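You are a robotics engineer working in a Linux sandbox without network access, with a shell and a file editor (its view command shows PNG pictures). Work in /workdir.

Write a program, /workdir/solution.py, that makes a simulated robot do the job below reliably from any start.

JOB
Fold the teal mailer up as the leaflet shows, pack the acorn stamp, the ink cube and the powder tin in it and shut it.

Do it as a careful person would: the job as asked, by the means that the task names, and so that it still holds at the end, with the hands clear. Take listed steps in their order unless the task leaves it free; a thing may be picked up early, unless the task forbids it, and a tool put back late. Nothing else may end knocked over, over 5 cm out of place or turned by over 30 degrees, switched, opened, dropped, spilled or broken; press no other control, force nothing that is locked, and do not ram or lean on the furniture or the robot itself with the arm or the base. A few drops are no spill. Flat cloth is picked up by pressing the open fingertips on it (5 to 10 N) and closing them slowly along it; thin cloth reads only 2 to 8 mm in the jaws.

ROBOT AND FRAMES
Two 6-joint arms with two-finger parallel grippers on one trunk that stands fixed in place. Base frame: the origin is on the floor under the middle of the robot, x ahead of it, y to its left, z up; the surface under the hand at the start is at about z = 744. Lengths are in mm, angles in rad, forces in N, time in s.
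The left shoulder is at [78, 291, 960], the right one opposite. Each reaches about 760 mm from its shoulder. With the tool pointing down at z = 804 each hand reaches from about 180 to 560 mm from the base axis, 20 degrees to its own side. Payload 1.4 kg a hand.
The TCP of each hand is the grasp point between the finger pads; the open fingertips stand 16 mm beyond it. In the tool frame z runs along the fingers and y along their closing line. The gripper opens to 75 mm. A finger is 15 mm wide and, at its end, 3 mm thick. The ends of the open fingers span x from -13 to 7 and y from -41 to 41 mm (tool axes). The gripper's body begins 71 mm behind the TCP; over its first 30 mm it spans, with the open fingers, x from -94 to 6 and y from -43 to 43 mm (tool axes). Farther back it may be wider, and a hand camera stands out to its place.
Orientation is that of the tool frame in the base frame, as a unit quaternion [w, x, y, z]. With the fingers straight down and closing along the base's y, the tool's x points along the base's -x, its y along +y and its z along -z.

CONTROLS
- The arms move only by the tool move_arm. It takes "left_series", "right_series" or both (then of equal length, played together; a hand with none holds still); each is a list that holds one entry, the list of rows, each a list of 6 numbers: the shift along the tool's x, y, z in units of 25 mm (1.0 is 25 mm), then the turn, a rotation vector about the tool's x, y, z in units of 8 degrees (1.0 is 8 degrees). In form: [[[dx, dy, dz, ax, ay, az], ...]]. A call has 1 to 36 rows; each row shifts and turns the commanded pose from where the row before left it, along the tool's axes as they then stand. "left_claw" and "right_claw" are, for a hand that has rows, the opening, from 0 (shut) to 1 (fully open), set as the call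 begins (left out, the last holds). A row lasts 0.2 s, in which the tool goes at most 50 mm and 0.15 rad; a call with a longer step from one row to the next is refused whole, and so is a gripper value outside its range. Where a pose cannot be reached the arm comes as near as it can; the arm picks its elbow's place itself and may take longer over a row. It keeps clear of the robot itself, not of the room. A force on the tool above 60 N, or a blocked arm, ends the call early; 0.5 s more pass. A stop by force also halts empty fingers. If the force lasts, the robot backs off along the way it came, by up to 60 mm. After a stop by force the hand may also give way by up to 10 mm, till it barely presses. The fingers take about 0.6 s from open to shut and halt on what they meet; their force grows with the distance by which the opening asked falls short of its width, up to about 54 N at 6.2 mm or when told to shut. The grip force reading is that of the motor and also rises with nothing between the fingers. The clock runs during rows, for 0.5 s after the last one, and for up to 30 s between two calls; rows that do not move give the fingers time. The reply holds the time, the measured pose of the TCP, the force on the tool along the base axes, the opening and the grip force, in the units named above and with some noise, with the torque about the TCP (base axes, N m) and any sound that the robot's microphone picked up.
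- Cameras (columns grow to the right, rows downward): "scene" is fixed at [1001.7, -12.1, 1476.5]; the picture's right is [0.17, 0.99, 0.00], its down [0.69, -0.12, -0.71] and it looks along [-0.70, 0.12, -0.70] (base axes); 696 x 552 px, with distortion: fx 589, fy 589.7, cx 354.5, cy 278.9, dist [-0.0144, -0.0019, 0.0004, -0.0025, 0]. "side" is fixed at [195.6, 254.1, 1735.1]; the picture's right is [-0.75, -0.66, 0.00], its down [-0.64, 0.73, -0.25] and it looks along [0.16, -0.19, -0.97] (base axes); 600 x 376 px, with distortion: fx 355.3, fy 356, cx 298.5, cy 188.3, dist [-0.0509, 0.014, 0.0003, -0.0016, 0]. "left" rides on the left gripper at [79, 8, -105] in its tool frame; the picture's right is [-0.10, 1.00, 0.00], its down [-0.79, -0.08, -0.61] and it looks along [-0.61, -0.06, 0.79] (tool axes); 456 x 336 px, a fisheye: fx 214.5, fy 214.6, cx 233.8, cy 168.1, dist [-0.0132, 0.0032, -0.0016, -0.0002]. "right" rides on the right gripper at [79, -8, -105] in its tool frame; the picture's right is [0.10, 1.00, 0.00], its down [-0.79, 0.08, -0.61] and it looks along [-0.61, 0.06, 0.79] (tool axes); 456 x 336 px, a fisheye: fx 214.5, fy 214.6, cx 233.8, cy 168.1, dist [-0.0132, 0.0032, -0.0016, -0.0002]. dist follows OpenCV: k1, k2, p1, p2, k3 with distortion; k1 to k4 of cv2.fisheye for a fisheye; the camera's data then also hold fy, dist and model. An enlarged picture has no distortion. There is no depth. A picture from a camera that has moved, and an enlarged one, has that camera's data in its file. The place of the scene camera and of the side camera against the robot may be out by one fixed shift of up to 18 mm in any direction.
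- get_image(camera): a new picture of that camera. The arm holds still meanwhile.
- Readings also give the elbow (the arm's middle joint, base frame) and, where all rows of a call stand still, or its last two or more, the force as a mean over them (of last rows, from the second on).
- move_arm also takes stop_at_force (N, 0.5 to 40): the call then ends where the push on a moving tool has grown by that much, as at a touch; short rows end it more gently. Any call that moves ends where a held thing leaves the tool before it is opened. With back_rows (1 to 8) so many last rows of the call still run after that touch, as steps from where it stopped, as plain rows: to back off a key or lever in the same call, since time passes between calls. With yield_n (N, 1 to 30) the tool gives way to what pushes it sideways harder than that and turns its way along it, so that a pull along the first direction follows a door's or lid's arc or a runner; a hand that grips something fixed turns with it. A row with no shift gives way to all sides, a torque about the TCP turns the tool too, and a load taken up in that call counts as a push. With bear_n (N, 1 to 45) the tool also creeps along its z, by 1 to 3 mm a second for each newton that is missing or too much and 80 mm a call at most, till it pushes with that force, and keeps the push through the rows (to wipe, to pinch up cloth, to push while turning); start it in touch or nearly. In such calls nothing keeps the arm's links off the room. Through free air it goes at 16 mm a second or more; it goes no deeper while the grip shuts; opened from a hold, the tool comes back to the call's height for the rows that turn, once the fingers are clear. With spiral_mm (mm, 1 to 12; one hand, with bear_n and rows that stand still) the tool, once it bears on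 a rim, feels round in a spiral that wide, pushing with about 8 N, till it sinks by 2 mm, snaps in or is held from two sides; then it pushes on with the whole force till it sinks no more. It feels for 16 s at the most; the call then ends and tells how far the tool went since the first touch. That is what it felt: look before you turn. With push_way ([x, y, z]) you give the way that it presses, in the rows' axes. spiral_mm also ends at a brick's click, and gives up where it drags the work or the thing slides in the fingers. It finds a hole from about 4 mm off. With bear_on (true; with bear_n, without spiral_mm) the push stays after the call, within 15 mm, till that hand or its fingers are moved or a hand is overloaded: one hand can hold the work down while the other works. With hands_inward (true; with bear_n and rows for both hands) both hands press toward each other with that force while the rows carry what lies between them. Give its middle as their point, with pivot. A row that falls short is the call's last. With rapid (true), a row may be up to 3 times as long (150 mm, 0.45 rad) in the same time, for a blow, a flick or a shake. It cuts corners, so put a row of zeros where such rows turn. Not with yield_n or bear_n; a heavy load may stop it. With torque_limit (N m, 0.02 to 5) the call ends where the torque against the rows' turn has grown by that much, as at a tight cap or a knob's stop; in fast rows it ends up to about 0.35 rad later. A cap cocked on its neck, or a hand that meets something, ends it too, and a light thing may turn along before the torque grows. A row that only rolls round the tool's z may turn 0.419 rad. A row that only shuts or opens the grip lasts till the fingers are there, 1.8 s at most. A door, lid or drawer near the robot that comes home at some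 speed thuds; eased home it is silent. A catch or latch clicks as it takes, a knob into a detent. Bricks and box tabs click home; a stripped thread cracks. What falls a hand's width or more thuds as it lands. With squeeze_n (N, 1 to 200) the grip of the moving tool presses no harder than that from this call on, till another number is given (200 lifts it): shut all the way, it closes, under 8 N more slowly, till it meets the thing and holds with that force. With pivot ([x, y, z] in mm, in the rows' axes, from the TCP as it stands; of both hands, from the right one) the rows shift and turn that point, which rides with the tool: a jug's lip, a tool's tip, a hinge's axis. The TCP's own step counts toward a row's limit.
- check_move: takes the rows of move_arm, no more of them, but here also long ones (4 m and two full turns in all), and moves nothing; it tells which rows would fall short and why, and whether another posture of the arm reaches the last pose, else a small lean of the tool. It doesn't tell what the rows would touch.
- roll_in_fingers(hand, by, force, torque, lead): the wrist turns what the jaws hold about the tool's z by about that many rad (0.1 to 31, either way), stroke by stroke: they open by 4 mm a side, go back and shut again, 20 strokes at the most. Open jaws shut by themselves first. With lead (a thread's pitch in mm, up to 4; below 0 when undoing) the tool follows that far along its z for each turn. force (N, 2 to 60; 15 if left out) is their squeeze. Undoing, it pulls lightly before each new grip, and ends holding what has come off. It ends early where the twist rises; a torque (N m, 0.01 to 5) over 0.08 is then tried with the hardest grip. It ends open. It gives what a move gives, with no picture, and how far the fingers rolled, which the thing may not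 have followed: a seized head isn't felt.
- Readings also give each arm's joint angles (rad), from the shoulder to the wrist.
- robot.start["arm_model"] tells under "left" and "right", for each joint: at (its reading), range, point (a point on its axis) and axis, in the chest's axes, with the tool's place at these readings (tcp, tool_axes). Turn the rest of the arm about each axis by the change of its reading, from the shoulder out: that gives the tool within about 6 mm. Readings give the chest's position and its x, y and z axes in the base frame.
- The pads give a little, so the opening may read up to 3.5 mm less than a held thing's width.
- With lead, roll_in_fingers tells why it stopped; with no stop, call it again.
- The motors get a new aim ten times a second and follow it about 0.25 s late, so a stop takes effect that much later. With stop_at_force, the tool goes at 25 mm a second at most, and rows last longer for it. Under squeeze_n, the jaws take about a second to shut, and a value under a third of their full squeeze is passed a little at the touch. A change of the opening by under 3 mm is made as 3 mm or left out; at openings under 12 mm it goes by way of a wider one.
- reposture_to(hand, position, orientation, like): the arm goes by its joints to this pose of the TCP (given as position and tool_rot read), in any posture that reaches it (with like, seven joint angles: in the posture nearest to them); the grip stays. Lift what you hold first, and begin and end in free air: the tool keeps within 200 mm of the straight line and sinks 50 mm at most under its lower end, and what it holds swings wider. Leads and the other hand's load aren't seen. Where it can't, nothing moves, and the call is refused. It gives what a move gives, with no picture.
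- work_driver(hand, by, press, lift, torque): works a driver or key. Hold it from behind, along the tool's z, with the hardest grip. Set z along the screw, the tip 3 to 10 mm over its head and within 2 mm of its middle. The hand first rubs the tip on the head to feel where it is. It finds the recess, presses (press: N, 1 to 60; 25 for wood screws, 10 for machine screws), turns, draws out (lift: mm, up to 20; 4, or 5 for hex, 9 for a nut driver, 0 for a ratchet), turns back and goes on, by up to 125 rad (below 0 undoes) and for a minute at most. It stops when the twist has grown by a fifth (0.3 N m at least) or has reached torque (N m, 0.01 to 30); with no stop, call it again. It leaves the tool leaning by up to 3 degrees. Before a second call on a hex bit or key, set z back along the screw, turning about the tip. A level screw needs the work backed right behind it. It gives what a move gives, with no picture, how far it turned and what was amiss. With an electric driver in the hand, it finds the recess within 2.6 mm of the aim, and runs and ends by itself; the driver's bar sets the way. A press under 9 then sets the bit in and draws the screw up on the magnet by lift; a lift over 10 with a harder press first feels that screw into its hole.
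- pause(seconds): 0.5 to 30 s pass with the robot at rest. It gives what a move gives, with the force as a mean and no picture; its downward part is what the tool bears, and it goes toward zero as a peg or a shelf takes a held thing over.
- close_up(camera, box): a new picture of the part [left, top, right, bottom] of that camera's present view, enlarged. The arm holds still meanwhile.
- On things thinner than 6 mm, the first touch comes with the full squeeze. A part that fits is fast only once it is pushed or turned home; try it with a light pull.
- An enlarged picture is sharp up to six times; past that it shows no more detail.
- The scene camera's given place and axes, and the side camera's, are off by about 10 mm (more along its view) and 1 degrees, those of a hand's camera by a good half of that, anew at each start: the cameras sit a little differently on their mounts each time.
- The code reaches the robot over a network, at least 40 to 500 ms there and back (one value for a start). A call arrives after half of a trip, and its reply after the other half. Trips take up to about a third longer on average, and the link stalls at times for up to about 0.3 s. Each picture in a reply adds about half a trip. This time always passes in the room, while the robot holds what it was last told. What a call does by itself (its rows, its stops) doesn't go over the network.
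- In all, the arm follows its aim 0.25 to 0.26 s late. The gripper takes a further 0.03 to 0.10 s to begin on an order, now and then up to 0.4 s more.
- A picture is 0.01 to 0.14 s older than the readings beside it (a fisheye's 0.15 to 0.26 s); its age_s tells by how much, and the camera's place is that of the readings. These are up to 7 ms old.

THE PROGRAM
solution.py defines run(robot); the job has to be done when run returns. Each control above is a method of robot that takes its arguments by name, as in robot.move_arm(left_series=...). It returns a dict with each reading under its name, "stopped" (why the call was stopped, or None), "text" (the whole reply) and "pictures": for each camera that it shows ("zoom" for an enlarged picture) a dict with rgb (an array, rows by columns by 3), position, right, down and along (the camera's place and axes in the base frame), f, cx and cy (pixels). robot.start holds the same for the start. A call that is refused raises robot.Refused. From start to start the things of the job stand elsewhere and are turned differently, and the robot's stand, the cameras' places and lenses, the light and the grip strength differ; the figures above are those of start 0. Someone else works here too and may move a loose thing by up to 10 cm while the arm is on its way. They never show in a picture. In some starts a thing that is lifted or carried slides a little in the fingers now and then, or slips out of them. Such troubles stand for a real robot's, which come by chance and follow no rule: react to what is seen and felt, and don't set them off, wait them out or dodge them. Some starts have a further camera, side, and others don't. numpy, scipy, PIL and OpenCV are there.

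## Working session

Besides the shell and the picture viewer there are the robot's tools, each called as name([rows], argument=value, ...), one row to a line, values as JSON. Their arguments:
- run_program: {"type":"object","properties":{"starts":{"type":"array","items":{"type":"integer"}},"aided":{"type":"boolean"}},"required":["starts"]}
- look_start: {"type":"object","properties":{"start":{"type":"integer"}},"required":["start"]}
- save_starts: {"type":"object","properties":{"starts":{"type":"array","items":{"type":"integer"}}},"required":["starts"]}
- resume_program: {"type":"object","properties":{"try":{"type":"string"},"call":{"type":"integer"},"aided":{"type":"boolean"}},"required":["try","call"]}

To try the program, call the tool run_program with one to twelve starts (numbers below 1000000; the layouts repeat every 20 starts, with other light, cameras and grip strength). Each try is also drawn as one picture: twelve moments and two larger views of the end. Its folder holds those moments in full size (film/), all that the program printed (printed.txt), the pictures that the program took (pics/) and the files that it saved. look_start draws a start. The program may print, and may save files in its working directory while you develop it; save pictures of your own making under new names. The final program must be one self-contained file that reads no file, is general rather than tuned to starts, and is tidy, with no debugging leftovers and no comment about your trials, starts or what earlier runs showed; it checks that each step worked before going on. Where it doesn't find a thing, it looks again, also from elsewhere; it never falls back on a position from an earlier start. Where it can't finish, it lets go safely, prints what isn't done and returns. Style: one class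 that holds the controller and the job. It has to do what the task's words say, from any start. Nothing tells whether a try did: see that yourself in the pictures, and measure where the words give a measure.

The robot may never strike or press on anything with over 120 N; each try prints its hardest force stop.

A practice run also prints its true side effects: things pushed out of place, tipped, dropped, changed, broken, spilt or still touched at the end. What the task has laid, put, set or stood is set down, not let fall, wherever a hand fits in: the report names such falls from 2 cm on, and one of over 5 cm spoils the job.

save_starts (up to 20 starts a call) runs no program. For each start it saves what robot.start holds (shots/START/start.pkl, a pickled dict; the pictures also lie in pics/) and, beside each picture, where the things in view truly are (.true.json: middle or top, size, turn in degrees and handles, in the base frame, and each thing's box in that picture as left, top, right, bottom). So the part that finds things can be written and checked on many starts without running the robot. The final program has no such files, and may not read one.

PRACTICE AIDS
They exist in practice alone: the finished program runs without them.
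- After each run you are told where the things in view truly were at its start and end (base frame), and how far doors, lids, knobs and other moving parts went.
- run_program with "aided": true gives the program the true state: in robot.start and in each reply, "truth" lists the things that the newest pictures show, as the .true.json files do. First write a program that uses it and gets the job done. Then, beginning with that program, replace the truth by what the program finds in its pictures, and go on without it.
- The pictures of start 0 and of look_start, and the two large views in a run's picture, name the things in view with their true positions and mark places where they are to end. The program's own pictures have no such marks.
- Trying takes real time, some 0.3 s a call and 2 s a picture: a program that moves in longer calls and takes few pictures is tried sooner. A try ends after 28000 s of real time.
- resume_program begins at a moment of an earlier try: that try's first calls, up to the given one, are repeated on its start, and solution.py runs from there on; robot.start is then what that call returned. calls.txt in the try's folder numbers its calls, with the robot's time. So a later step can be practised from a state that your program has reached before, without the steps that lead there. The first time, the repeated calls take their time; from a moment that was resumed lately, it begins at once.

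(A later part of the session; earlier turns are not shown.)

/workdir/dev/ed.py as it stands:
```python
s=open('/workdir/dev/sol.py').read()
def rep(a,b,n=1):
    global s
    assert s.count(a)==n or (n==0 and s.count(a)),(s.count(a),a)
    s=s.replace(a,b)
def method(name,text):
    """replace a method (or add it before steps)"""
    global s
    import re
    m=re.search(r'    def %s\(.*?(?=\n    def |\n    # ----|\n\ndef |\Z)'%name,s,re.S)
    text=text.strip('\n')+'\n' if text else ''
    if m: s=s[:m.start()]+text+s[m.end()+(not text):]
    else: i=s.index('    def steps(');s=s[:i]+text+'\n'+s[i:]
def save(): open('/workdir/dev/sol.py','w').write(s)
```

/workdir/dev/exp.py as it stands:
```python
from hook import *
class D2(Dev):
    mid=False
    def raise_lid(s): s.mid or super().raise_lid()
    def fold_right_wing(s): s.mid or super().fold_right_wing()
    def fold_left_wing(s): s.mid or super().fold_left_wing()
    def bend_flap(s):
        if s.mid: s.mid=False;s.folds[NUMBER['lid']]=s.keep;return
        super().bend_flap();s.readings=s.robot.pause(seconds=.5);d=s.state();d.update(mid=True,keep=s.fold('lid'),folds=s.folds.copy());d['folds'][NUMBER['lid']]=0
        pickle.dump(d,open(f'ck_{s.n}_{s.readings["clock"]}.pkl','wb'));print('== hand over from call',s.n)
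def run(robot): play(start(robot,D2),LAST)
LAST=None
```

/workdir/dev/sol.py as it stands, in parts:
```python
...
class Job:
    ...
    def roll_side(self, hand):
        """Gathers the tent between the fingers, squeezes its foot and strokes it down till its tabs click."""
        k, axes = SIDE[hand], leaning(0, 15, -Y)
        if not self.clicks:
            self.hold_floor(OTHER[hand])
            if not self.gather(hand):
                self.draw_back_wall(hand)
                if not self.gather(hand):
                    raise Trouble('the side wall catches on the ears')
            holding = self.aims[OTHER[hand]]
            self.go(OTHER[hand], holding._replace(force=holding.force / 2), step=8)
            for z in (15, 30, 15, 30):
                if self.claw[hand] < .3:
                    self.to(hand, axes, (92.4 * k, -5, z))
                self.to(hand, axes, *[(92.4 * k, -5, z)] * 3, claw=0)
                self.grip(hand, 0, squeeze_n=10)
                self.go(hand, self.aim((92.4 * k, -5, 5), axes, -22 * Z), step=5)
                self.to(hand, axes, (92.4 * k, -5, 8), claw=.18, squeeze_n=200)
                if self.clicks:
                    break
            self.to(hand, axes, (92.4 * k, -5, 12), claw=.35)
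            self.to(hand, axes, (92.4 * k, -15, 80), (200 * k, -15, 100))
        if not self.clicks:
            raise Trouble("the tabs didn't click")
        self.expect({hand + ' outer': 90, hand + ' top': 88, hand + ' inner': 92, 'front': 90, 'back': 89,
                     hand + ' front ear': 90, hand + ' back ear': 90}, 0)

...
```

resume_program(try="098_start221", call=309, aided=true)

```text
start 221: the program ran to its end; ended at 931 s after 216 calls; force stops 0; side effects: none; picture: runs/099_start221/film.png
truly, at the start (base frame, mm): teal mailer middle [273.0, 65.0, 748.0], turned -84.0 degrees; acorn stamp middle [418.0, -196.0, 765.0], turned 77.0 degrees; teal mailer inside top [277.0, 65.0, 750.0], turned -84.0 degrees; ink cube middle [488.0, -216.0, 764.0], turned 63.0 degrees; powder tin middle [555.0, -246.0, 763.0], turned 81.0 degrees; teal mailer front wall middle [191.0, 57.0, 748.0], turned to 0.0 degrees (shut 90.0, open 0.0); teal mailer back wall middle [356.0, 73.0, 748.0], turned to -0.0 degrees (shut 90.0, open 0.0); teal mailer right outer wall middle [285.0, -60.0, 748.0], turned to -0.0 degrees (shut 90.0, open 0.0); teal mailer right front ear middle [203.0, -59.0, 748.0], turned to -0.0 degrees (shut 90.0, open 0.0); teal mailer right back ear middle [366.0, -43.0, 748.0], turned to 0.0 degrees (shut 90.0, open 0.0); teal mailer right wall top middle [288.0, -92.0, 748.0], turned to 0.0 degrees (shut 90.0, open 0.0); teal mailer left outer wall middle [261.0, 189.0, 748.0], turned to -0.0 degrees (shut 90.0, open 0.0); teal mailer left front ear middle [181.0, 172.0, 748.0], turned to -0.0 degrees (shut 90.0, open 0.0); teal mailer left back ear middle [343.0, 188.0, 748.0], turned to 0.0 degrees (shut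 90.0, open 0.0); teal mailer right inner wall middle [291.0, -123.0, 748.0], turned to 0.0 degrees (shut 90.0, open 0.0); teal mailer lid middle [437.0, 81.0, 748.0], turned to -0.0 degrees (shut 90.0, open 0.0)
truly, at the end (base frame, mm): teal mailer middle [368.0, 124.0, 748.0], turned -92.0 degrees; acorn stamp middle [368.0, 79.0, 760.0], turned 177.0 degrees; teal mailer inside top [372.0, 123.0, 750.0], turned -92.0 degrees; ink cube middle [369.0, 122.0, 759.0], turned 178.0 degrees; powder tin middle [372.0, 177.0, 758.0], turned 163.0 degrees; teal mailer left wall top middle [372.0, 216.0, 807.0], turned to 82.4 degrees (shut 90.0, open 0.0); teal mailer left front ear middle [341.0, 217.0, 776.0], turned to 89.5 degrees (shut 90.0, open 0.0); teal mailer left outer wall middle [372.0, 219.0, 778.0], turned to 89.6 degrees (shut 90.0, open 0.0); teal mailer left inner wall middle [372.0, 212.0, 779.0], turned to 96.8 degrees (shut 90.0, open 0.0); teal mailer left lid wing middle [372.0, 208.0, 783.0], turned to 88.9 degrees (shut 90.0, open 0.0); teal mailer left back ear middle [401.0, 215.0, 776.0], turned to 89.5 degrees (shut 90.0, open 0.0); stamp set parts board middle [493.0, -221.0, 751.0], turned 70.0 degrees; teal mailer lid middle [369.0, 123.0, 804.0], turned to 91.5 degrees (shut 90.0, open 0.0); teal mailer front wall middle [314.0, 125.0, 777.0], turned to 89.4 degrees (shut 90.0, open 0.0); teal mailer tuck flap middle [317.0, 125.0, 776.0], turned to 88.0 degrees (shut 90.0, open 0.0); teal mailer back wall middle [422.0, 122.0, 778.0], turned to 91.0 degrees (shut 90.0, open 0.0)
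truly, parts that move: teal mailer front wall turns from 90 (shut) to 0 (open) degrees: 0 at the start, 0 to 161.5 on the way, 89.4 at the end; teal mailer back wall turns from 90 (shut) to 0 (open) degrees: -0 at the start, -0.1 to 160.7 on the way, 91 at the end; teal mailer right outer wall turns from 90 (shut) to 0 (open) degrees: -0 at the start, -0 to 90.4 on the way, 89.6 at the end; teal mailer right front ear turns from 90 (shut) to 0 (open) degrees: -0 at the start, -78.9 to 168.8 on the way, 89.5 at the end; teal mailer right back ear turns from 90 (shut) to 0 (open) degrees: 0 at the start, -77.1 to 162.5 on the way, 89.5 at the end; teal mailer right wall top turns from 90 (shut) to 0 (open) degrees: 0 at the start, -0.1 to 134.7 on the way, 83.5 at the end; teal mailer left outer wall turns from 90 (shut) to 0 (open) degrees: -0 at the start, -0 to 90.3 on the way, 89.6 at the end; teal mailer left front ear turns from 90 (shut) to 0 (open) degrees: -0 at the start, -78.9 to 170.1 on the way, 89.5 at the end
 1615#525 R 438 -81 191 e 0 0 0 F 0 2 -1 g10 | 
OK to 18 call 525 clock 931.3
```

```bash
cd /workdir && sed -n '/^== 12/,/^== 14/p' runs/099_start221/out.txt | cut -c1-105 | head -n 32
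```

```text
== 12 crease the right side, from call 309
 1144#310 R 191 -7 60 e 1 1 0 F 1 0 2 g0 | 
 1145#311 R 130 -9 39 e 2 -1 -1 F 6 0 8 g0 | row=24 rbe=81 rwt=113 riw=12
 1150#312 R 133 -9 33 e 5 -1 -3 F 6 0 6 g0 | row=17 rwt=115
 1150#313 R 132 -9 30 e 3 -1 -4 F 5 0 5 g0 | row=15 rfe=92 rbe=92 rwt=122 riw=16
 1150#314 R 132 -9 28 e 3 -1 -3 F 4 1 5 g0 | row=13 rwt=126
 1150#315 R 132 -9 24 e 2 -1 -4 F 6 1 4 g0 | row=10 rwt=130
 1150#316 R 132 -9 21 e 2 -1 -5 F 4 4 1 g0 | row=7 rfe=94 rbe=94 rwt=135
 1151#317 R 159 -8 74 e -1 0 -1 F -2 3 -1 g0 | row=31 rfe=88 rwt=72 riw=11
 1153#318 R 182 -8 11 e 2 0 -1 F 1 1 2 g0 | 
 1155#319 R 97 -10 43 e 2 -2 -3 F 6 -4 2 g0 | row=90 rfe=90 rbe=90
 1156#320 R 135 -8 21 e -1 0 -2 F 0 0 -1 g0 | row=44 rfe=88 rbe=85
 1157#321 R 191 -7 25 e 1 1 -5 F 0 1 1 g0 | 
   fw=91 bw=89 row=44 rfe=88 rbe=85 rwt=72 low=90 lfe=90 lbe=90 riw=11 l=-28 lwt=82 liw=97 X=364 Y=121 Z=
== 13 roll the right side, from call 322
 1166#323 R 214 -11 24 e -1 -1 -4 F 0 0 1 g57 | 
 1170#324 R 128 -7 26 e 0 -2 -2 F 2 -4 2 g57 | row=68 rbe=87 rwt=85
 1170#325 R 113 -6 35 e 0 -1 -2 F 1 -1 -1 g54 | 
 1170#326 R 107 -5 37 e 2 0 -2 F 3 -2 1 g54 | row=73
 1170#327 R 100 -6 38 e 2 -1 -2 F 4 -4 1 g54 | row=83 rbe=89 rwt=78
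 1170#328 R 99 -5 34 e 1 0 -1 F 4 -4 1 g49 | row=86 rwt=94 riw=15
 1170#329 R 98 -4 32 e 0 1 2 F 3 -3 3 g42 | row=88 rwt=98 riw=26
 1170#330 R 97 -4 29 e -1 1 1 F 0 0 1 g31 | riw=47
 1170#331 R 97 -3 24 e -1 2 2 F 2 -2 4 g25 | riw=58
 1170#332 R 96 -4 16 e -2 1 2 F 0 1 4 g28 | 
 1192#333 L -30 -6 3 e -4 -7 -3 F -1 -1 21 g0 | 
 1196#334 R 85 -4 15 e -7 1 0 F 5 -3 3 g21 | row=90 rfe=90 rwt=83 riw=81
 1197#335 R 86 -3 16 e -6 2 1 F 1 2 4 g21 | rwt=85
 1198#336 R 90 -8 5 e -2 -3 0 F 2 -2 35 g21 | 
 1199#337 R 87 -3 13 e -5 2 5 F 4 -4 16 g20 | rwt=80 riw=86
 1195#338 R 86 -4 23 e -6 1 -7 F 1 0 -8 g17 | rwt=78 riw=91 Z=752 tilt=2
 1196#339 R 87 -3 23 e -5 2 -7 F -1 3 -6 g16 | rwt=75 riw=96
```

```bash
cd /workdir && sed -n '/^== 12/,/^== 14/p' runs/099_start221/out.txt | cut -c1-105 | tail -n +33; sed -n '/^== 10/,/^== 11/p' runs/098_start221/out.txt | cut -c1-95 | tail -n +7 | head -n 14; for d in runs/09[248]_*; do echo ${d#*start} $(grep -h '^ 11[0-9][0-9]#' $d/out.txt | awk '/^ 11/{n[substr($1,1,4)]++} END{}' ) $(sed -n '/^== 10/,/^== 11/p;/^== 13/,/^== 14/p' $d/out.txt | grep -c '#'); done | tr '\n' ';'
```

```text
 1197#340 R 87 -3 23 e -5 2 -7 F 1 0 -8 g16 | 
 1198#341 R 93 -8 4 e 1 -3 -1 F 3 -3 34 g16 | rwt=73 riw=98 Z=748 tilt=0
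 1199#342 R 88 -3 12 e -4 2 4 F 2 -2 12 g16 | riw=100
 1195#343 R 88 -3 13 e -4 2 -2 F -2 3 0 g16 | rwt=71
 1196#344 R 91 -4 13 e -2 1 -2 F -1 1 0 g8 | riw=110
 1197#345 R 91 -4 13 e -1 1 -2 F -2 3 0 g9 | 
   heard: click, click
 1198#346 R 93 -5 0 e 1 0 -5 F 2 -3 26 g9 | rwt=83 riw=98
 1199#347 R 93 -3 5 e 0 2 -3 F -2 2 -1 g13 | 
 1202#348 R 93 -5 9 e 0 0 -3 F -3 1 -1 g26 | riw=96
 1203#349 R 199 -15 96 e -1 0 -4 F -1 2 -1 g26 | 
   fw=91 bw=89 row=90 rfe=90 rbe=90 rwt=83 low=90 lfe=90 lbe=90 riw=96 l=-28 lwt=82 liw=97 X=364 Y=121 Z=
== 14 find the things, from call 350
 1162#261 L -100 -8 36 e -2 -3 1 F -1 0 -1 g48 | low=87 lwt=96 liw=9
 1162#262 L -99 -7 32 e -1 -2 2 F -2 -1 2 g42 | lwt=98 liw=25
 1162#263 L -99 -7 29 e -1 -2 1 F -1 -1 6 g31 | low=89 lbe=90 liw=44
 1162#264 L -99 -6 23 e -1 -1 1 F -1 -2 4 g26 | liw=57
 1162#265 L -98 -6 15 e 0 -1 1 F 0 0 3 g29 | 
 1184#266 R 28 0 2 e 2 -2 -4 F 3 -3 23 g0 | 
 1188#267 L -89 -5 16 e 3 0 1 F -1 -2 3 g20 | lfe=90 lwt=85 liw=80
 1189#268 L -89 -5 16 e 3 0 1 F -1 -2 3 g20 | 
 1190#269 L -91 -12 7 e 1 -7 2 F -1 -2 35 g21 | 
 1191#270 L -89 -6 12 e 4 -1 4 F -3 -3 15 g20 | lwt=82 liw=84
 1187#271 L -91 -5 28 e 2 0 -2 F 2 3 -13 g14 | row=4 lwt=72 liw=101 Z=756 tilt=4
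 1188#272 L -91 -4 28 e 1 1 -2 F 0 -1 -10 g13 | liw=104
 1189#273 L -91 -4 28 e 1 1 -2 F 2 3 -11 g13 | lwt=70
 1190#274 L -95 -11 4 e -3 -6 -1 F -2 -2 30 g13 | row=1 Z=748 tilt=0
160 32;161 32;164 47;167 37;169 37;170 121;174 32;175 32;176 57;177 32;178 32;180 32;181 32;190 32;196 34;221 151;
```

```bash
cd /workdir && python - <<'E'
import sys
sys.path.insert(0,'/workdir/dev')
from ed import *
rep("for z in (15, 30, 15, 30):","for z in (15, 30) * 3:",1)
save()
E
cp dev/sol.py dev/sol_100.py; dev/devmode; tail -n 2 dev/exp.py
```

```text
def run(robot): play(start(robot,D2),LAST)
LAST=None
```

run_program(starts=[192,193,194,197,199,224,227,229], aided=true)

```text
start 192: the program ran to its end; ended at 788 s after 385 calls; force stops 2, the hardest at 62 N; side effects: none; picture: runs/100_start192/film.png
truly, at the start (base frame, mm): teal mailer middle [387.0, 248.0, 747.0], turned -73.0 degrees; acorn stamp middle [585.0, -158.0, 764.0], turned -137.0 degrees; teal mailer inside top [391.0, 249.0, 748.0], turned -73.0 degrees; ink cube middle [540.0, -105.0, 763.0], turned -151.0 degrees; powder tin middle [504.0, -46.0, 763.0], turned -133.0 degrees; teal mailer front wall middle [308.0, 224.0, 747.0], turned to 0.0 degrees (shut 90.0, open 0.0); teal mailer right front ear middle [343.0, 113.0, 747.0], turned to -0.0 degrees (shut 90.0, open 0.0); teal mailer left front ear middle [275.0, 335.0, 747.0], turned to -0.0 degrees (shut 90.0, open 0.0); teal mailer right outer wall middle [423.0, 128.0, 747.0], turned to -0.0 degrees (shut 90.0, open 0.0); teal mailer back wall middle [466.0, 272.0, 747.0], turned to -0.0 degrees (shut 90.0, open 0.0); teal mailer left outer wall middle [350.0, 367.0, 747.0], turned to -0.0 degrees (shut 90.0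, open 0.0); teal mailer right wall top middle [433.0, 97.0, 747.0], turned to 0.0 degrees (shut 90.0, open 0.0); teal mailer left wall top middle [341.0, 398.0, 747.0], turned to 0.0 degrees (shut 90.0, open 0.0); teal mailer right back ear middle [499.0, 161.0, 747.0], turned to 0.0 degrees (shut 90.0, open 0.0); teal mailer left back ear middle [431.0, 383.0, 747.0], turned to 0.0 degrees (shut 90.0, open 0.0); teal mailer right inner wall middle [442.0, 67.0, 747.0], turned to 0.0 degrees (shut 90.0, open 0.0)
truly, at the end (base frame, mm): teal mailer middle [407.0, 158.0, 747.0], turned -80.0 degrees; acorn stamp middle [607.0, -185.0, 764.0], turned -135.0 degrees; teal mailer inside top [411.0, 159.0, 748.0], turned -80.0 degrees; ink cube middle [560.0, -133.0, 763.0], turned -149.0 degrees; powder tin middle [522.0, -75.0, 763.0], turned -131.0 degrees; teal mailer left inner wall middle [381.0, 312.0, 804.0], turned to 7.4 degrees (shut 90.0, open 0.0); teal mailer left wall top middle [382.0, 306.0, 773.0], turned to 48.1 degrees (shut 90.0, open 0.0); teal mailer left lid wing middle [472.0, 276.0, 852.0], turned to -0.2 degrees (shut 90.0, open 0.0); teal mailer left front ear middle [362.0, 245.0, 774.0], turned to 87.5 degrees (shut 90.0, open 0.0); teal mailer left outer wall middle [386.0, 279.0, 759.0], turned to 23.4 degrees (shut 90.0, open 0.0); teal mailer left back ear middle [424.0, 255.0, 777.0], turned to 89.3 degrees (shut 90.0, open 0.0); teal mailer lid middle [489.0, 172.0, 851.0], turned to -23.0 degrees (shut 90.0, open 0.0); teal mailer tuck flap middle [525.0, 178.0, 920.0], turned to -0.0 degrees (shut 90.0, open 0.0); teal mailer front wall middle [354.0, 149.0, 776.0], turned to 90.9 degrees (shut 90.0, open 0.0); teal mailer back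 wall middle [462.0, 167.0, 776.0], turned to 84.9 degrees (shut 90.0, open 0.0); teal mailer right inner wall middle [438.0, -29.0, 747.0], turned to -0.1 degrees (shut 90.0, open 0.0)
truly, parts that move: teal mailer front wall turns from 90 (shut) to 0 (open) degrees: 0 at the start, 0 to 161.1 on the way, 90.9 at the end; teal mailer right front ear turns from 90 (shut) to 0 (open) degrees: -0 at the start, -77.5 to 170.3 on the way, 88.5 at the end; teal mailer left front ear turns from 90 (shut) to 0 (open) degrees: -0 at the start, -77.5 to 169.2 on the way, 87.5 at the end; teal mailer right outer wall turns from 90 (shut) to 0 (open) degrees: -0 at the start, -0 to 1.4 on the way, 0.1 at the end; teal mailer back wall turns from 90 (shut) to 0 (open) degrees: -0 at the start, -0 to 161.6 on the way, 84.9 at the end; teal mailer left outer wall turns from 90 (shut) to 0 (open) degrees: -0 at the start, -0 to 55.8 on the way, 23.4 at the end; teal mailer right wall top turns from 90 (shut) to 0 (open) degrees: 0 at the start, -0.2 to 0 on the way, -0.1 at the end; teal mailer left wall top turns from 90 (shut) to 0 (open) degrees: 0 at the start, 0 to 89.6 on the way, 48.1 at the end
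 1615#385 R 444 -186 190 e 1 -1 0 F -1 -2 -2 g10 | 
FAILED 8 raise the left side ['8:stopped in row 10 (right hand)', "8:the side's edge doesn't come u", "8:the side's edge doesn't come u"]

start 193: the program ran to its end; ended at 904 s after 533 calls; force stops 0; side effects: none; picture: runs/100_start193/film.png
truly, at the start (base frame, mm): teal mailer middle [341.0, 173.0, 748.0], turned -112.0 degrees; acorn stamp middle [526.0, -251.0, 764.0], turned -131.0 degrees; teal mailer inside top [344.0, 171.0, 749.0], turned -112.0 degrees; ink cube middle [474.0, -201.0, 763.0], turned -145.0 degrees; powder tin middle [430.0, -143.0, 763.0], turned -127.0 degrees; stamp set parts board middle [477.0, -198.0, 750.0], turned -137.0 degrees; teal mailer right outer wall middle [294.0, 57.0, 748.0], turned to -0.0 degrees (shut 90.0, open 0.0); teal mailer front wall middle [264.0, 203.0, 748.0], turned to 0.0 degrees (shut 90.0, open 0.0); teal mailer right front ear middle [222.0, 95.0, 748.0], turned to -0.0 degrees (shut 90.0, open 0.0); teal mailer right wall top middle [282.0, 27.0, 748.0], turned to 0.0 degrees (shut 90.0, open 0.0); teal mailer back wall middle [418.0, 142.0, 748.0], turned to -0.0 degrees (shut 90.0, open 0.0); teal mailer right back ear middle [373.0, 34.0, 748.0], turned to 0.0 degrees (shut 90.0, open 0.0); teal mailer right inner wall middle [270.0, -3.0, 748.0], turned to 0.0 degrees (shut 90.0, open 0.0); teal mailer left outer wall middle [387.0, 289.0, 748.0], turned to -0.0 degrees (shut 90.0, open 0.0); teal mailer right lid wing middle [454.0, 13.0, 748.0], turned to 0.0 degrees (shut 90.0, open 0.0); teal mailer lid middle [493.0, 111.0, 748.0], turned to -0.0 degrees (shut 90.0, open 0.0)
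truly, at the end (base frame, mm): teal mailer middle [376.0, 114.0, 748.0], turned -88.0 degrees; acorn stamp middle [373.0, 158.0, 759.0], turned -88.0 degrees; teal mailer inside top [380.0, 114.0, 749.0], turned -88.0 degrees; ink cube middle [378.0, 109.0, 758.0], turned -89.0 degrees; powder tin middle [378.0, 65.0, 758.0], turned -58.0 degrees; teal mailer left wall top middle [373.0, 207.0, 806.0], turned to 94.3 degrees (shut 90.0, open 0.0); teal mailer left front ear middle [342.0, 206.0, 776.0], turned to 89.5 degrees (shut 90.0, open 0.0); teal mailer left outer wall middle [373.0, 210.0, 777.0], turned to 89.6 degrees (shut 90.0, open 0.0); teal mailer left lid wing middle [374.0, 199.0, 782.0], turned to 88.2 degrees (shut 90.0, open 0.0); teal mailer left inner wall middle [373.0, 203.0, 777.0], turned to 85.7 degrees (shut 90.0, open 0.0); teal mailer left back ear middle [403.0, 208.0, 775.0], turned to 89.5 degrees (shut 90.0, open 0.0); stamp set parts board middle [480.0, -198.0, 750.0], turned -137.0 degrees; teal mailer lid middle [376.0, 114.0, 803.0], turned to 91.5 degrees (shut 90.0, open 0.0); teal mailer front wall middle [321.0, 112.0, 777.0], turned to 89.4 degrees (shut 90.0, open 0.0); teal mailer tuck flap middle [324.0, 113.0, 776.0], turned to 88.0 degrees (shut 90.0, open 0.0); teal mailer back wall middle [429.0, 116.0, 777.0], turned to 91.0 degrees (shut 90.0, open 0.0)
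truly, parts that move: teal mailer right outer wall turns from 90 (shut) to 0 (open) degrees: -0 at the start, -0 to 90.3 on the way, 89.6 at the end; teal mailer front wall turns from 90 (shut) to 0 (open) degrees: 0 at the start, 0 to 160.9 on the way, 89.4 at the end; teal mailer right front ear turns from 90 (shut) to 0 (open) degrees: -0 at the start, -76.9 to 170.8 on the way, 89.5 at the end; teal mailer right wall top turns from 90 (shut) to 0 (open) degrees: 0 at the start, 0 to 138.1 on the way, 93.8 at the end; teal mailer back wall turns from 90 (shut) to 0 (open) degrees: -0 at the start, -0.1 to 160.8 on the way, 91 at the end; teal mailer right back ear turns from 90 (shut) to 0 (open) degrees: 0 at the start, -77.2 to 167.1 on the way, 89.5 at the end; teal mailer right inner wall turns from 90 (shut) to 0 (open) degrees: 0 at the start, 0 to 108.5 on the way, 86.4 at the end; teal mailer left outer wall turns from 90 (shut) to 0 (open) degrees: -0 at the start, -0 to 90.4 on the way, 89.6 at the end
 1615#533 R 412 -93 188 e -2 0 0 F 0 -3 -1 g10 | 
OK to 18 call 533 clock 903.6

start 194: the program ran to its end; ended at 901 s after 485 calls; force stops 0; side effects: none; picture: runs/100_start194/film.png
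truly, at the start (base frame, mm): teal mailer middle [374.0, 121.0, 737.0], turned -84.0 degrees; acorn stamp middle [485.0, -214.0, 753.0], turned 34.0 degrees; teal mailer inside top [378.0, 121.0, 738.0], turned -84.0 degrees; ink cube middle [522.0, -275.0, 751.0], turned 20.0 degrees; powder tin middle [549.0, -341.0, 752.0], turned 38.0 degrees; teal mailer front wall middle [292.0, 112.0, 737.0], turned to 0.0 degrees (shut 90.0, open 0.0); teal mailer right front ear middle [305.0, -3.0, 737.0], turned to -0.0 degrees (shut 90.0, open 0.0); teal mailer right outer wall middle [387.0, -3.0, 737.0], turned to -0.0 degrees (shut 90.0, open 0.0); teal mailer right wall top middle [390.0, -36.0, 737.0], turned to 0.0 degrees (shut 90.0, open 0.0); teal mailer back wall middle [457.0, 130.0, 737.0], turned to -0.0 degrees (shut 90.0, open 0.0); stamp set parts board middle [518.0, -277.0, 739.0], turned 28.0 degrees; teal mailer right back ear middle [467.0, 14.0, 737.0], turned to 0.0 degrees (shut 90.0, open 0.0); teal mailer right inner wall middle [394.0, -67.0, 737.0], turned to 0.0 degrees (shut 90.0, open 0.0); teal mailer left front ear middle [280.0, 228.0, 737.0], turned to -0.0 degrees (shut 90.0, open 0.0); teal mailer left outer wall middle [361.0, 245.0, 737.0], turned to -0.0 degrees (shut 90.0, open 0.0); teal mailer left wall top middle [357.0, 277.0, 737.0], turned to 0.0 degrees (shut 90.0, open 0.0)
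truly, at the end (base frame, mm): teal mailer middle [377.0, 127.0, 737.0], turned -88.0 degrees; acorn stamp middle [381.0, 85.0, 748.0], turned 92.0 degrees; teal mailer inside top [381.0, 127.0, 738.0], turned -88.0 degrees; ink cube middle [378.0, 131.0, 747.0], turned 93.0 degrees; powder tin middle [377.0, 178.0, 747.0], turned 135.0 degrees; teal mailer left wall top middle [373.0, 220.0, 795.0], turned to 88.1 degrees (shut 90.0, open 0.0); teal mailer left front ear middle [342.0, 218.0, 765.0], turned to 89.5 degrees (shut 90.0, open 0.0); teal mailer left outer wall middle [372.0, 223.0, 766.0], turned to 89.6 degrees (shut 90.0, open 0.0); teal mailer left lid wing middle [374.0, 212.0, 771.0], turned to 88.2 degrees (shut 90.0, open 0.0); teal mailer left inner wall middle [373.0, 216.0, 767.0], turned to 91.9 degrees (shut 90.0, open 0.0); teal mailer left back ear middle [402.0, 221.0, 764.0], turned to 89.5 degrees (shut 90.0, open 0.0); stamp set parts board middle [520.0, -277.0, 739.0], turned 28.0 degrees; teal mailer lid middle [377.0, 127.0, 792.0], turned to 91.4 degrees (shut 90.0, open 0.0); teal mailer front wall middle [322.0, 125.0, 766.0], turned to 89.3 degrees (shut 90.0, open 0.0); teal mailer tuck flap middle [325.0, 125.0, 765.0], turned to 88.1 degrees (shut 90.0, open 0.0); teal mailer back wall middle [430.0, 130.0, 766.0], turned to 91.1 degrees (shut 90.0, open 0.0)
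truly, parts that move: teal mailer front wall turns from 90 (shut) to 0 (open) degrees: 0 at the start, 0 to 160.7 on the way, 89.3 at the end; teal mailer right front ear turns from 90 (shut) to 0 (open) degrees: -0 at the start, -76.4 to 168.8 on the way, 89.5 at the end; teal mailer right outer wall turns from 90 (shut) to 0 (open) degrees: -0 at the start, -0 to 90.4 on the way, 89.5 at the end; teal mailer right wall top turns from 90 (shut) to 0 (open) degrees: 0 at the start, 0 to 141.9 on the way, 86 at the end; teal mailer back wall turns from 90 (shut) to 0 (open) degrees: -0 at the start, -0 to 160.8 on the way, 91.1 at the end; teal mailer right back ear turns from 90 (shut) to 0 (open) degrees: 0 at the start, -77.4 to 170.4 on the way, 89.5 at the end; teal mailer right inner wall turns from 90 (shut) to 0 (open) degrees: 0 at the start, -0.6 to 105.9 on the way, 93.3 at the end; teal mailer left front ear turns from 90 (shut) to 0 (open) degrees: -0 at the start, -76.4 to 170.5 on the way, 89.5 at the end
 1615#485 R 427 -97 198 e 1 0 2 F 0 -1 0 g10 | 
OK to 18 call 485 clock 900.5

start 197: the program ran to its end; ended at 911 s after 524 calls; force stops 0; side effects: none; picture: runs/100_start197/film.png
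truly, at the start (base frame, mm): teal mailer middle [403.0, 112.0, 742.0], turned -121.0 degrees; acorn stamp middle [462.0, -336.0, 759.0], turned -129.0 degrees; teal mailer inside top [407.0, 110.0, 743.0], turned -121.0 degrees; ink cube middle [406.0, -287.0, 757.0], turned -143.0 degrees; powder tin middle [359.0, -230.0, 757.0], turned -125.0 degrees; teal mailer right front ear middle [273.0, 55.0, 742.0], turned to -0.0 degrees (shut 90.0, open 0.0); teal mailer front wall middle [333.0, 155.0, 742.0], turned to 0.0 degrees (shut 90.0, open 0.0); teal mailer right outer wall middle [339.0, 5.0, 742.0], turned to -0.0 degrees (shut 90.0, open 0.0); teal mailer right wall top middle [322.0, -22.0, 742.0], turned to 0.0 degrees (shut 90.0, open 0.0); teal mailer right inner wall middle [305.0, -49.0, 742.0], turned to 0.0 degrees (shut 90.0, open 0.0); teal mailer right back ear middle [413.0, -29.0, 742.0], turned to 0.0 degrees (shut 90.0, open 0.0); teal mailer back wall middle [475.0, 69.0, 742.0], turned to -0.0 degrees (shut 90.0, open 0.0); teal mailer left front ear middle [394.0, 254.0, 742.0], turned to -0.0 degrees (shut 90.0, open 0.0); stamp set parts board middle [409.0, -284.0, 744.0], turned -135.0 degrees; teal mailer left outer wall middle [468.0, 219.0, 742.0], turned to -0.0 degrees (shut 90.0, open 0.0); teal mailer right lid wing middle [490.0, -64.0, 742.0], turned to 0.0 degrees (shut 90.0, open 0.0)
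truly, at the end (base frame, mm): teal mailer middle [373.0, 122.0, 742.0], turned -91.0 degrees; acorn stamp middle [370.0, 171.0, 753.0], turned 0.0 degrees; ink cube middle [369.0, 127.0, 752.0], turned -91.0 degrees; powder tin middle [369.0, 76.0, 752.0], turned -48.0 degrees; stamp set parts board middle [410.0, -284.0, 744.0], turned -135.0 degrees; teal mailer left wall top middle [374.0, 214.0, 800.0], turned to 83.0 degrees (shut 90.0, open 0.0); teal mailer left front ear middle [343.0, 215.0, 770.0], turned to 89.5 degrees (shut 90.0, open 0.0); teal mailer left outer wall middle [374.0, 218.0, 771.0], turned to 89.6 degrees (shut 90.0, open 0.0); teal mailer left inner wall middle [374.0, 211.0, 772.0], turned to 96.2 degrees (shut 90.0, open 0.0); teal mailer left lid wing middle [375.0, 207.0, 776.0], turned to 88.9 degrees (shut 90.0, open 0.0); teal mailer left back ear middle [404.0, 214.0, 769.0], turned to 89.5 degrees (shut 90.0, open 0.0); teal mailer lid middle [373.0, 122.0, 797.0], turned to 91.4 degrees (shut 90.0, open 0.0); teal mailer front wall middle [319.0, 122.0, 770.0], turned to 89.2 degrees (shut 90.0, open 0.0); teal mailer tuck flap middle [322.0, 122.0, 769.0], turned to 88.2 degrees (shut 90.0, open 0.0); teal mailer back wall middle [426.0, 121.0, 771.0], turned to 91.1 degrees (shut 90.0, open 0.0); teal mailer right wall top middle [372.0, 29.0, 800.0], turned to 83.8 degrees (shut 90.0, open 0.0)
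truly, parts that move: teal mailer right front ear turns from 90 (shut) to 0 (open) degrees: -0 at the start, -77.9 to 170.4 on the way, 89.5 at the end; teal mailer front wall turns from 90 (shut) to 0 (open) degrees: 0 at the start, 0 to 161.1 on the way, 89.2 at the end; teal mailer right outer wall turns from 90 (shut) to 0 (open) degrees: -0 at the start, -0 to 90.4 on the way, 89.5 at the end; teal mailer right wall top turns from 90 (shut) to 0 (open) degrees: 0 at the start, 0 to 134.6 on the way, 83.8 at the end; teal mailer right inner wall turns from 90 (shut) to 0 (open) degrees: 0 at the start, -0.3 to 103.4 on the way, 95.4 at the end; teal mailer right back ear turns from 90 (shut) to 0 (open) degrees: 0 at the start, -76.7 to 166 on the way, 89.5 at the end; teal mailer back wall turns from 90 (shut) to 0 (open) degrees: -0 at the start, -0 to 160.6 on the way, 91.1 at the end; teal mailer left front ear turns from 90 (shut) to 0 (open) degrees: -0 at the start, -77.9 to 169.8 on the way, 89.5 at the end
 1615#524 R 431 -78 193 e 2 -2 -2 F 0 1 0 g10 | 
OK to 18 call 524 clock 910.8

start 199: the program ran to its end; ended at 845 s after 505 calls; force stops 0; side effects: none; picture: runs/100_start199/film.png
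truly, at the start (base frame, mm): teal mailer middle [446.0, 117.0, 748.0], turned -105.0 degrees; acorn stamp middle [598.0, -346.0, 765.0], turned 176.0 degrees; teal mailer inside top [450.0, 115.0, 750.0], turned -105.0 degrees; ink cube middle [607.0, -267.0, 764.0], turned 162.0 degrees; powder tin middle [627.0, -190.0, 764.0], turned -180.0 degrees; teal mailer right front ear middle [337.0, 26.0, 748.0], turned to -0.0 degrees (shut 90.0, open 0.0); teal mailer front wall middle [366.0, 139.0, 748.0], turned to 0.0 degrees (shut 90.0, open 0.0); teal mailer right outer wall middle [413.0, -4.0, 748.0], turned to -0.0 degrees (shut 90.0, open 0.0); teal mailer right wall top middle [404.0, -35.0, 748.0], turned to 0.0 degrees (shut 90.0, open 0.0); teal mailer right inner wall middle [396.0, -66.0, 748.0], turned to 0.0 degrees (shut 90.0, open 0.0); teal mailer left front ear middle [398.0, 250.0, 748.0], turned to -0.0 degrees (shut 90.0, open 0.0); teal mailer right back ear middle [494.0, -17.0, 748.0], turned to 0.0 degrees (shut 90.0, open 0.0); teal mailer back wall middle [526.0, 94.0, 748.0], turned to -0.0 degrees (shut 90.0, open 0.0); teal mailer left outer wall middle [479.0, 237.0, 748.0], turned to -0.0 degrees (shut 90.0, open 0.0); teal mailer left wall top middle [488.0, 268.0, 748.0], turned to 0.0 degrees (shut 90.0, open 0.0); teal mailer left back ear middle [556.0, 207.0, 748.0], turned to 0.0 degrees (shut 90.0, open 0.0)
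truly, at the end (base frame, mm): teal mailer middle [395.0, 122.0, 748.0], turned -93.0 degrees; acorn stamp middle [395.0, 76.0, 760.0], turned -94.0 degrees; teal mailer inside top [399.0, 122.0, 750.0], turned -93.0 degrees; ink cube middle [397.0, 122.0, 759.0], turned -93.0 degrees; powder tin middle [398.0, 169.0, 758.0], turned -102.0 degrees; teal mailer left wall top middle [400.0, 215.0, 806.0], turned to 93.8 degrees (shut 90.0, open 0.0); teal mailer left front ear middle [370.0, 216.0, 776.0], turned to 89.5 degrees (shut 90.0, open 0.0); teal mailer left outer wall middle [401.0, 218.0, 778.0], turned to 89.6 degrees (shut 90.0, open 0.0); teal mailer left lid wing middle [401.0, 207.0, 783.0], turned to 88.2 degrees (shut 90.0, open 0.0); teal mailer left inner wall middle [400.0, 211.0, 777.0], turned to 86.1 degrees (shut 90.0, open 0.0); teal mailer left back ear middle [430.0, 213.0, 776.0], turned to 89.5 degrees (shut 90.0, open 0.0); teal mailer front wall middle [341.0, 125.0, 777.0], turned to 89.3 degrees (shut 90.0, open 0.0); teal mailer lid middle [396.0, 122.0, 804.0], turned to 91.4 degrees (shut 90.0, open 0.0); teal mailer tuck flap middle [344.0, 125.0, 776.0], turned to 88.1 degrees (shut 90.0, open 0.0); teal mailer back wall middle [449.0, 119.0, 778.0], turned to 91.1 degrees (shut 90.0, open 0.0); teal mailer right wall top middle [390.0, 30.0, 806.0], turned to 94.5 degrees (shut 90.0, open 0.0)
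truly, parts that move: teal mailer right front ear turns from 90 (shut) to 0 (open) degrees: -0 at the start, -77.6 to 169.4 on the way, 89.5 at the end; teal mailer front wall turns from 90 (shut) to 0 (open) degrees: 0 at the start, 0 to 161.1 on the way, 89.3 at the end; teal mailer right outer wall turns from 90 (shut) to 0 (open) degrees: -0 at the start, -0 to 90.4 on the way, 89.6 at the end; teal mailer right wall top turns from 90 (shut) to 0 (open) degrees: 0 at the start, -0.1 to 142.5 on the way, 94.5 at the end; teal mailer right inner wall turns from 90 (shut) to 0 (open) degrees: 0 at the start, -1.8 to 105.2 on the way, 85.7 at the end; teal mailer left front ear turns from 90 (shut) to 0 (open) degrees: -0 at the start, -77.6 to 169.6 on the way, 89.5 at the end; teal mailer right back ear turns from 90 (shut) to 0 (open) degrees: 0 at the start, -78.9 to 169.1 on the way, 89.5 at the end; teal mailer back wall turns from 90 (shut) to 0 (open) degrees: -0 at the start, -0.1 to 161.5 on the way, 91.1 at the end
 1615#505 R 430 -86 189 e -2 0 -1 F -1 2 1 g10 | 
OK to 18 call 505 clock 844.5

start 224: the program ran to its end; ended at 1106 s after 519 calls; force stops 0; side effects: none; picture: runs/100_start224/film.png
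truly, at the start (base frame, mm): teal mailer middle [251.0, 174.0, 749.0], turned -63.0 degrees; acorn stamp middle [490.0, -180.0, 766.0], turned -143.0 degrees; teal mailer inside top [255.0, 176.0, 750.0], turned -63.0 degrees; ink cube middle [449.0, -119.0, 764.0], turned -157.0 degrees; powder tin middle [418.0, -51.0, 765.0], turned -139.0 degrees; teal mailer back wall middle [325.0, 212.0, 749.0], turned to -0.0 degrees (shut 90.0, open 0.0); teal mailer lid middle [397.0, 249.0, 749.0], turned to -0.0 degrees (shut 90.0, open 0.0); teal mailer right back ear middle [377.0, 108.0, 749.0], turned to 0.0 degrees (shut 90.0, open 0.0); teal mailer right inner wall middle [338.0, 6.0, 749.0], turned to 0.0 degrees (shut 90.0, open 0.0); teal mailer right lid wing middle [446.0, 156.0, 749.0], turned to 0.0 degrees (shut 90.0, open 0.0); stamp set parts board middle [453.0, -117.0, 752.0], turned -149.0 degrees; teal mailer right wall top middle [323.0, 34.0, 749.0], turned to 0.0 degrees (shut 90.0, open 0.0); teal mailer left back ear middle [271.0, 315.0, 749.0], turned to 0.0 degrees (shut 90.0, open 0.0); teal mailer right outer wall middle [308.0, 63.0, 749.0], turned to -0.0 degrees (shut 90.0, open 0.0); teal mailer left lid wing middle [350.0, 344.0, 749.0], turned to 0.0 degrees (shut 90.0, open 0.0); teal mailer tuck flap middle [467.0, 285.0, 749.0], turned to -0.0 degrees (shut 90.0, open 0.0)
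truly, at the end (base frame, mm): teal mailer middle [336.0, 173.0, 749.0], turned -88.0 degrees; acorn stamp middle [331.0, 220.0, 760.0], turned -87.0 degrees; teal mailer inside top [340.0, 173.0, 750.0], turned -88.0 degrees; teal mailer left wall top middle [332.0, 266.0, 807.0], turned to 80.8 degrees (shut 90.0, open 0.0); teal mailer left outer wall middle [332.0, 269.0, 778.0], turned to 89.6 degrees (shut 90.0, open 0.0); teal mailer left front ear middle [301.0, 264.0, 777.0], turned to 89.5 degrees (shut 90.0, open 0.0); teal mailer left lid wing middle [333.0, 258.0, 783.0], turned to 89.0 degrees (shut 90.0, open 0.0); teal mailer left inner wall middle [332.0, 262.0, 779.0], turned to 98.4 degrees (shut 90.0, open 0.0); teal mailer left back ear middle [362.0, 267.0, 776.0], turned to 89.5 degrees (shut 90.0, open 0.0); teal mailer lid middle [336.0, 173.0, 804.0], turned to 91.4 degrees (shut 90.0, open 0.0); teal mailer front wall middle [282.0, 171.0, 778.0], turned to 89.3 degrees (shut 90.0, open 0.0); teal mailer tuck flap middle [285.0, 171.0, 777.0], turned to 88.1 degrees (shut 90.0, open 0.0); stamp set parts board middle [457.0, -122.0, 752.0], turned -148.0 degrees; teal mailer back wall middle [389.0, 175.0, 778.0], turned to 91.1 degrees (shut 90.0, open 0.0); teal mailer right wall top middle [340.0, 81.0, 807.0], turned to 83.9 degrees (shut 90.0, open 0.0); teal mailer right lid wing middle [340.0, 88.0, 783.0], turned to 89.0 degrees (shut 90.0, open 0.0)
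truly, parts that move: teal mailer back wall turns from 90 (shut) to 0 (open) degrees: -0 at the start, -0 to 161.6 on the way, 91.1 at the end; teal mailer lid turns from 90 (shut) to 0 (open) degrees: -0 at the start, -65 to 91.4 on the way, 91.4 at the end; teal mailer right back ear turns from 90 (shut) to 0 (open) degrees: 0 at the start, -78.9 to 164.5 on the way, 89.5 at the end; teal mailer right inner wall turns from 90 (shut) to 0 (open) degrees: 0 at the start, -0.5 to 104.7 on the way, 95.4 at the end; teal mailer right lid wing turns from 90 (shut) to 0 (open) degrees: 0 at the start, -0.2 to 172 on the way, 89 at the end; teal mailer right wall top turns from 90 (shut) to 0 (open) degrees: 0 at the start, 0 to 117.7 on the way, 83.9 at the end; teal mailer left back ear turns from 90 (shut) to 0 (open) degrees: 0 at the start, -78.9 to 169.1 on the way, 89.5 at the end; teal mailer right outer wall turns from 90 (shut) to 0 (open) degrees: -0 at the start, -0 to 90.4 on the way, 89.5 at the end
 1615#519 R 475 -47 186 e 0 -2 -1 F 0 -1 1 g10 | 
OK to 18 call 519 clock 1105.4

start 227: the program ran to its end; ended at 880 s after 505 calls; force stops 0; side effects: none; picture: runs/100_start227/film.png
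truly, at the start (base frame, mm): teal mailer middle [297.0, 283.0, 734.0], turned -55.0 degrees; acorn stamp middle [312.0, -212.0, 750.0], turned -160.0 degrees; teal mailer inside top [301.0, 285.0, 736.0], turned -55.0 degrees; ink cube middle [289.0, -139.0, 750.0], turned -174.0 degrees; powder tin middle [278.0, -63.0, 750.0], turned -156.0 degrees; teal mailer right back ear middle [431.0, 234.0, 734.0], turned to 0.0 degrees (shut 90.0, open 0.0); teal mailer right outer wall middle [369.0, 180.0, 734.0], turned to -0.0 degrees (shut 90.0, open 0.0); teal mailer back wall middle [366.0, 330.0, 734.0], turned to -0.0 degrees (shut 90.0, open 0.0); teal mailer right wall top middle [387.0, 154.0, 734.0], turned to 0.0 degrees (shut 90.0, open 0.0); teal mailer right lid wing middle [493.0, 290.0, 734.0], turned to 0.0 degrees (shut 90.0, open 0.0); teal mailer right inner wall middle [405.0, 127.0, 734.0], turned to 0.0 degrees (shut 90.0, open 0.0); teal mailer lid middle [432.0, 377.0, 734.0], turned to -0.0 degrees (shut 90.0, open 0.0); teal mailer right front ear middle [296.0, 141.0, 734.0], turned to -0.0 degrees (shut 90.0, open 0.0); teal mailer front wall middle [229.0, 236.0, 734.0], turned to 0.0 degrees (shut 90.0, open 0.0); stamp set parts board middle [294.0, -138.0, 736.0], turned -166.0 degrees; teal mailer left back ear middle [298.0, 425.0, 734.0], turned to 0.0 degrees (shut 90.0, open 0.0)
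truly, at the end (base frame, mm): teal mailer middle [387.0, 129.0, 734.0], turned -93.0 degrees; acorn stamp middle [388.0, 91.0, 746.0], turned -93.0 degrees; teal mailer inside top [391.0, 128.0, 736.0], turned -93.0 degrees; powder tin middle [392.0, 186.0, 745.0], turned -152.0 degrees; teal mailer left wall top middle [393.0, 221.0, 792.0], turned to 94.6 degrees (shut 90.0, open 0.0); teal mailer left front ear middle [362.0, 223.0, 762.0], turned to 89.5 degrees (shut 90.0, open 0.0); stamp set parts board middle [305.0, -125.0, 736.0], turned -168.0 degrees; teal mailer left outer wall middle [393.0, 224.0, 763.0], turned to 89.6 degrees (shut 90.0, open 0.0); teal mailer left lid wing middle [393.0, 213.0, 769.0], turned to 88.2 degrees (shut 90.0, open 0.0); teal mailer left inner wall middle [393.0, 218.0, 763.0], turned to 85.4 degrees (shut 90.0, open 0.0); teal mailer left back ear middle [423.0, 219.0, 761.0], turned to 89.5 degrees (shut 90.0, open 0.0); teal mailer lid middle [388.0, 128.0, 790.0], turned to 91.5 degrees (shut 90.0, open 0.0); teal mailer front wall middle [333.0, 132.0, 763.0], turned to 89.4 degrees (shut 90.0, open 0.0); teal mailer tuck flap middle [336.0, 132.0, 762.0], turned to 88.0 degrees (shut 90.0, open 0.0); teal mailer back wall middle [441.0, 125.0, 763.0], turned to 91.0 degrees (shut 90.0, open 0.0); teal mailer right wall top middle [382.0, 36.0, 792.0], turned to 94.5 degrees (shut 90.0, open 0.0)
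truly, parts that move: teal mailer right back ear turns from 90 (shut) to 0 (open) degrees: 0 at the start, -77.6 to 171.8 on the way, 89.5 at the end; teal mailer right outer wall turns from 90 (shut) to 0 (open) degrees: -0 at the start, -0 to 90.4 on the way, 89.6 at the end; teal mailer back wall turns from 90 (shut) to 0 (open) degrees: -0 at the start, -0.1 to 160.9 on the way, 91 at the end; teal mailer right wall top turns from 90 (shut) to 0 (open) degrees: 0 at the start, 0 to 145.8 on the way, 94.5 at the end; teal mailer right lid wing turns from 90 (shut) to 0 (open) degrees: 0 at the start, -0.9 to 172 on the way, 88 at the end; teal mailer right inner wall turns from 90 (shut) to 0 (open) degrees: 0 at the start, -1.3 to 99.1 on the way, 85.6 at the end; teal mailer lid turns from 90 (shut) to 0 (open) degrees: -0 at the start, -60.9 to 91.5 on the way, 91.5 at the end; teal mailer right front ear turns from 90 (shut) to 0 (open) degrees: -0 at the start, -77.5 to 168.7 on the way, 89.5 at the end
 1615#505 R 433 -56 197 e -1 0 -2 F -1 -1 -1 g10 | 
OK to 18 call 505 clock 880.2

start 229: the program ran to its end; ended at 898 s after 559 calls; force stops 0; side effects: none; picture: runs/100_start229/film.png
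truly, at the start (base frame, mm): teal mailer middle [414.0, 271.0, 741.0], turned -37.0 degrees; acorn stamp middle [613.0, -116.0, 757.0], turned -112.0 degrees; teal mailer inside top [417.0, 274.0, 742.0], turned -37.0 degrees; ink cube middle [541.0, -82.0, 756.0], turned -126.0 degrees; powder tin middle [474.0, -39.0, 756.0], turned -108.0 degrees; teal mailer front wall middle [365.0, 205.0, 741.0], turned to 0.0 degrees (shut 90.0, open 0.0); teal mailer left front ear middle [273.0, 275.0, 741.0], turned to -0.0 degrees (shut 90.0, open 0.0); teal mailer right front ear middle [459.0, 136.0, 741.0], turned to -0.0 degrees (shut 90.0, open 0.0); teal mailer left outer wall middle [314.0, 346.0, 741.0], turned to -0.0 degrees (shut 90.0, open 0.0); teal mailer left wall top middle [288.0, 366.0, 741.0], turned to 0.0 degrees (shut 90.0, open 0.0); teal mailer left inner wall middle [263.0, 385.0, 741.0], turned to 0.0 degrees (shut 90.0, open 0.0); teal mailer right outer wall middle [515.0, 196.0, 741.0], turned to -0.0 degrees (shut 90.0, open 0.0); teal mailer back wall middle [464.0, 338.0, 741.0], turned to -0.0 degrees (shut 90.0, open 0.0); teal mailer left back ear middle [370.0, 406.0, 741.0], turned to 0.0 degrees (shut 90.0, open 0.0); teal mailer right wall top middle [540.0, 177.0, 741.0], turned to 0.0 degrees (shut 90.0, open 0.0); teal mailer right inner wall middle [566.0, 158.0, 741.0], turned to 0.0 degrees (shut 90.0, open 0.0)
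truly, at the end (base frame, mm): teal mailer middle [379.0, 192.0, 741.0], turned -85.0 degrees; acorn stamp middle [380.0, 243.0, 752.0], turned -1.0 degrees; teal mailer inside top [383.0, 193.0, 742.0], turned -85.0 degrees; ink cube middle [376.0, 199.0, 751.0], turned -88.0 degrees; teal mailer left wall top middle [372.0, 285.0, 799.0], turned to 81.9 degrees (shut 90.0, open 0.0); teal mailer left front ear middle [341.0, 282.0, 769.0], turned to 89.5 degrees (shut 90.0, open 0.0); teal mailer left outer wall middle [371.0, 288.0, 770.0], turned to 89.6 degrees (shut 90.0, open 0.0); teal mailer left lid wing middle [373.0, 277.0, 775.0], turned to 88.9 degrees (shut 90.0, open 0.0); teal mailer left inner wall middle [372.0, 281.0, 771.0], turned to 97.3 degrees (shut 90.0, open 0.0); teal mailer left back ear middle [401.0, 287.0, 768.0], turned to 89.5 degrees (shut 90.0, open 0.0); teal mailer lid middle [379.0, 192.0, 796.0], turned to 91.4 degrees (shut 90.0, open 0.0); teal mailer front wall middle [325.0, 188.0, 770.0], turned to 89.3 degrees (shut 90.0, open 0.0); teal mailer tuck flap middle [328.0, 188.0, 769.0], turned to 88.1 degrees (shut 90.0, open 0.0); teal mailer back wall middle [432.0, 197.0, 770.0], turned to 91.1 degrees (shut 90.0, open 0.0); teal mailer right wall top middle [386.0, 100.0, 799.0], turned to 92.7 degrees (shut 90.0, open 0.0); teal mailer right lid wing middle [387.0, 107.0, 775.0], turned to 88.0 degrees (shut 90.0, open 0.0)
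truly, parts that move: teal mailer front wall turns from 90 (shut) to 0 (open) degrees: 0 at the start, 0 to 161.1 on the way, 89.3 at the end; teal mailer left front ear turns from 90 (shut) to 0 (open) degrees: -0 at the start, -77.4 to 169 on the way, 89.5 at the end; teal mailer right front ear turns from 90 (shut) to 0 (open) degrees: -0 at the start, -77.4 to 169.6 on the way, 89.5 at the end; teal mailer left outer wall turns from 90 (shut) to 0 (open) degrees: -0 at the start, -0 to 90.4 on the way, 89.6 at the end; teal mailer left wall top turns from 90 (shut) to 0 (open) degrees: 0 at the start, 0 to 145.8 on the way, 81.9 at the end; teal mailer left inner wall turns from 90 (shut) to 0 (open) degrees: 0 at the start, -1.5 to 97.6 on the way, 97.3 at the end; teal mailer right outer wall turns from 90 (shut) to 0 (open) degrees: -0 at the start, -0 to 90.4 on the way, 89.6 at the end; teal mailer back wall turns from 90 (shut) to 0 (open) degrees: -0 at the start, -0 to 161.5 on the way, 91.1 at the end
 1615#559 R 492 -120 196 e -1 0 -1 F -1 1 0 g10 | 
OK to 18 call 559 clock 897.8
```

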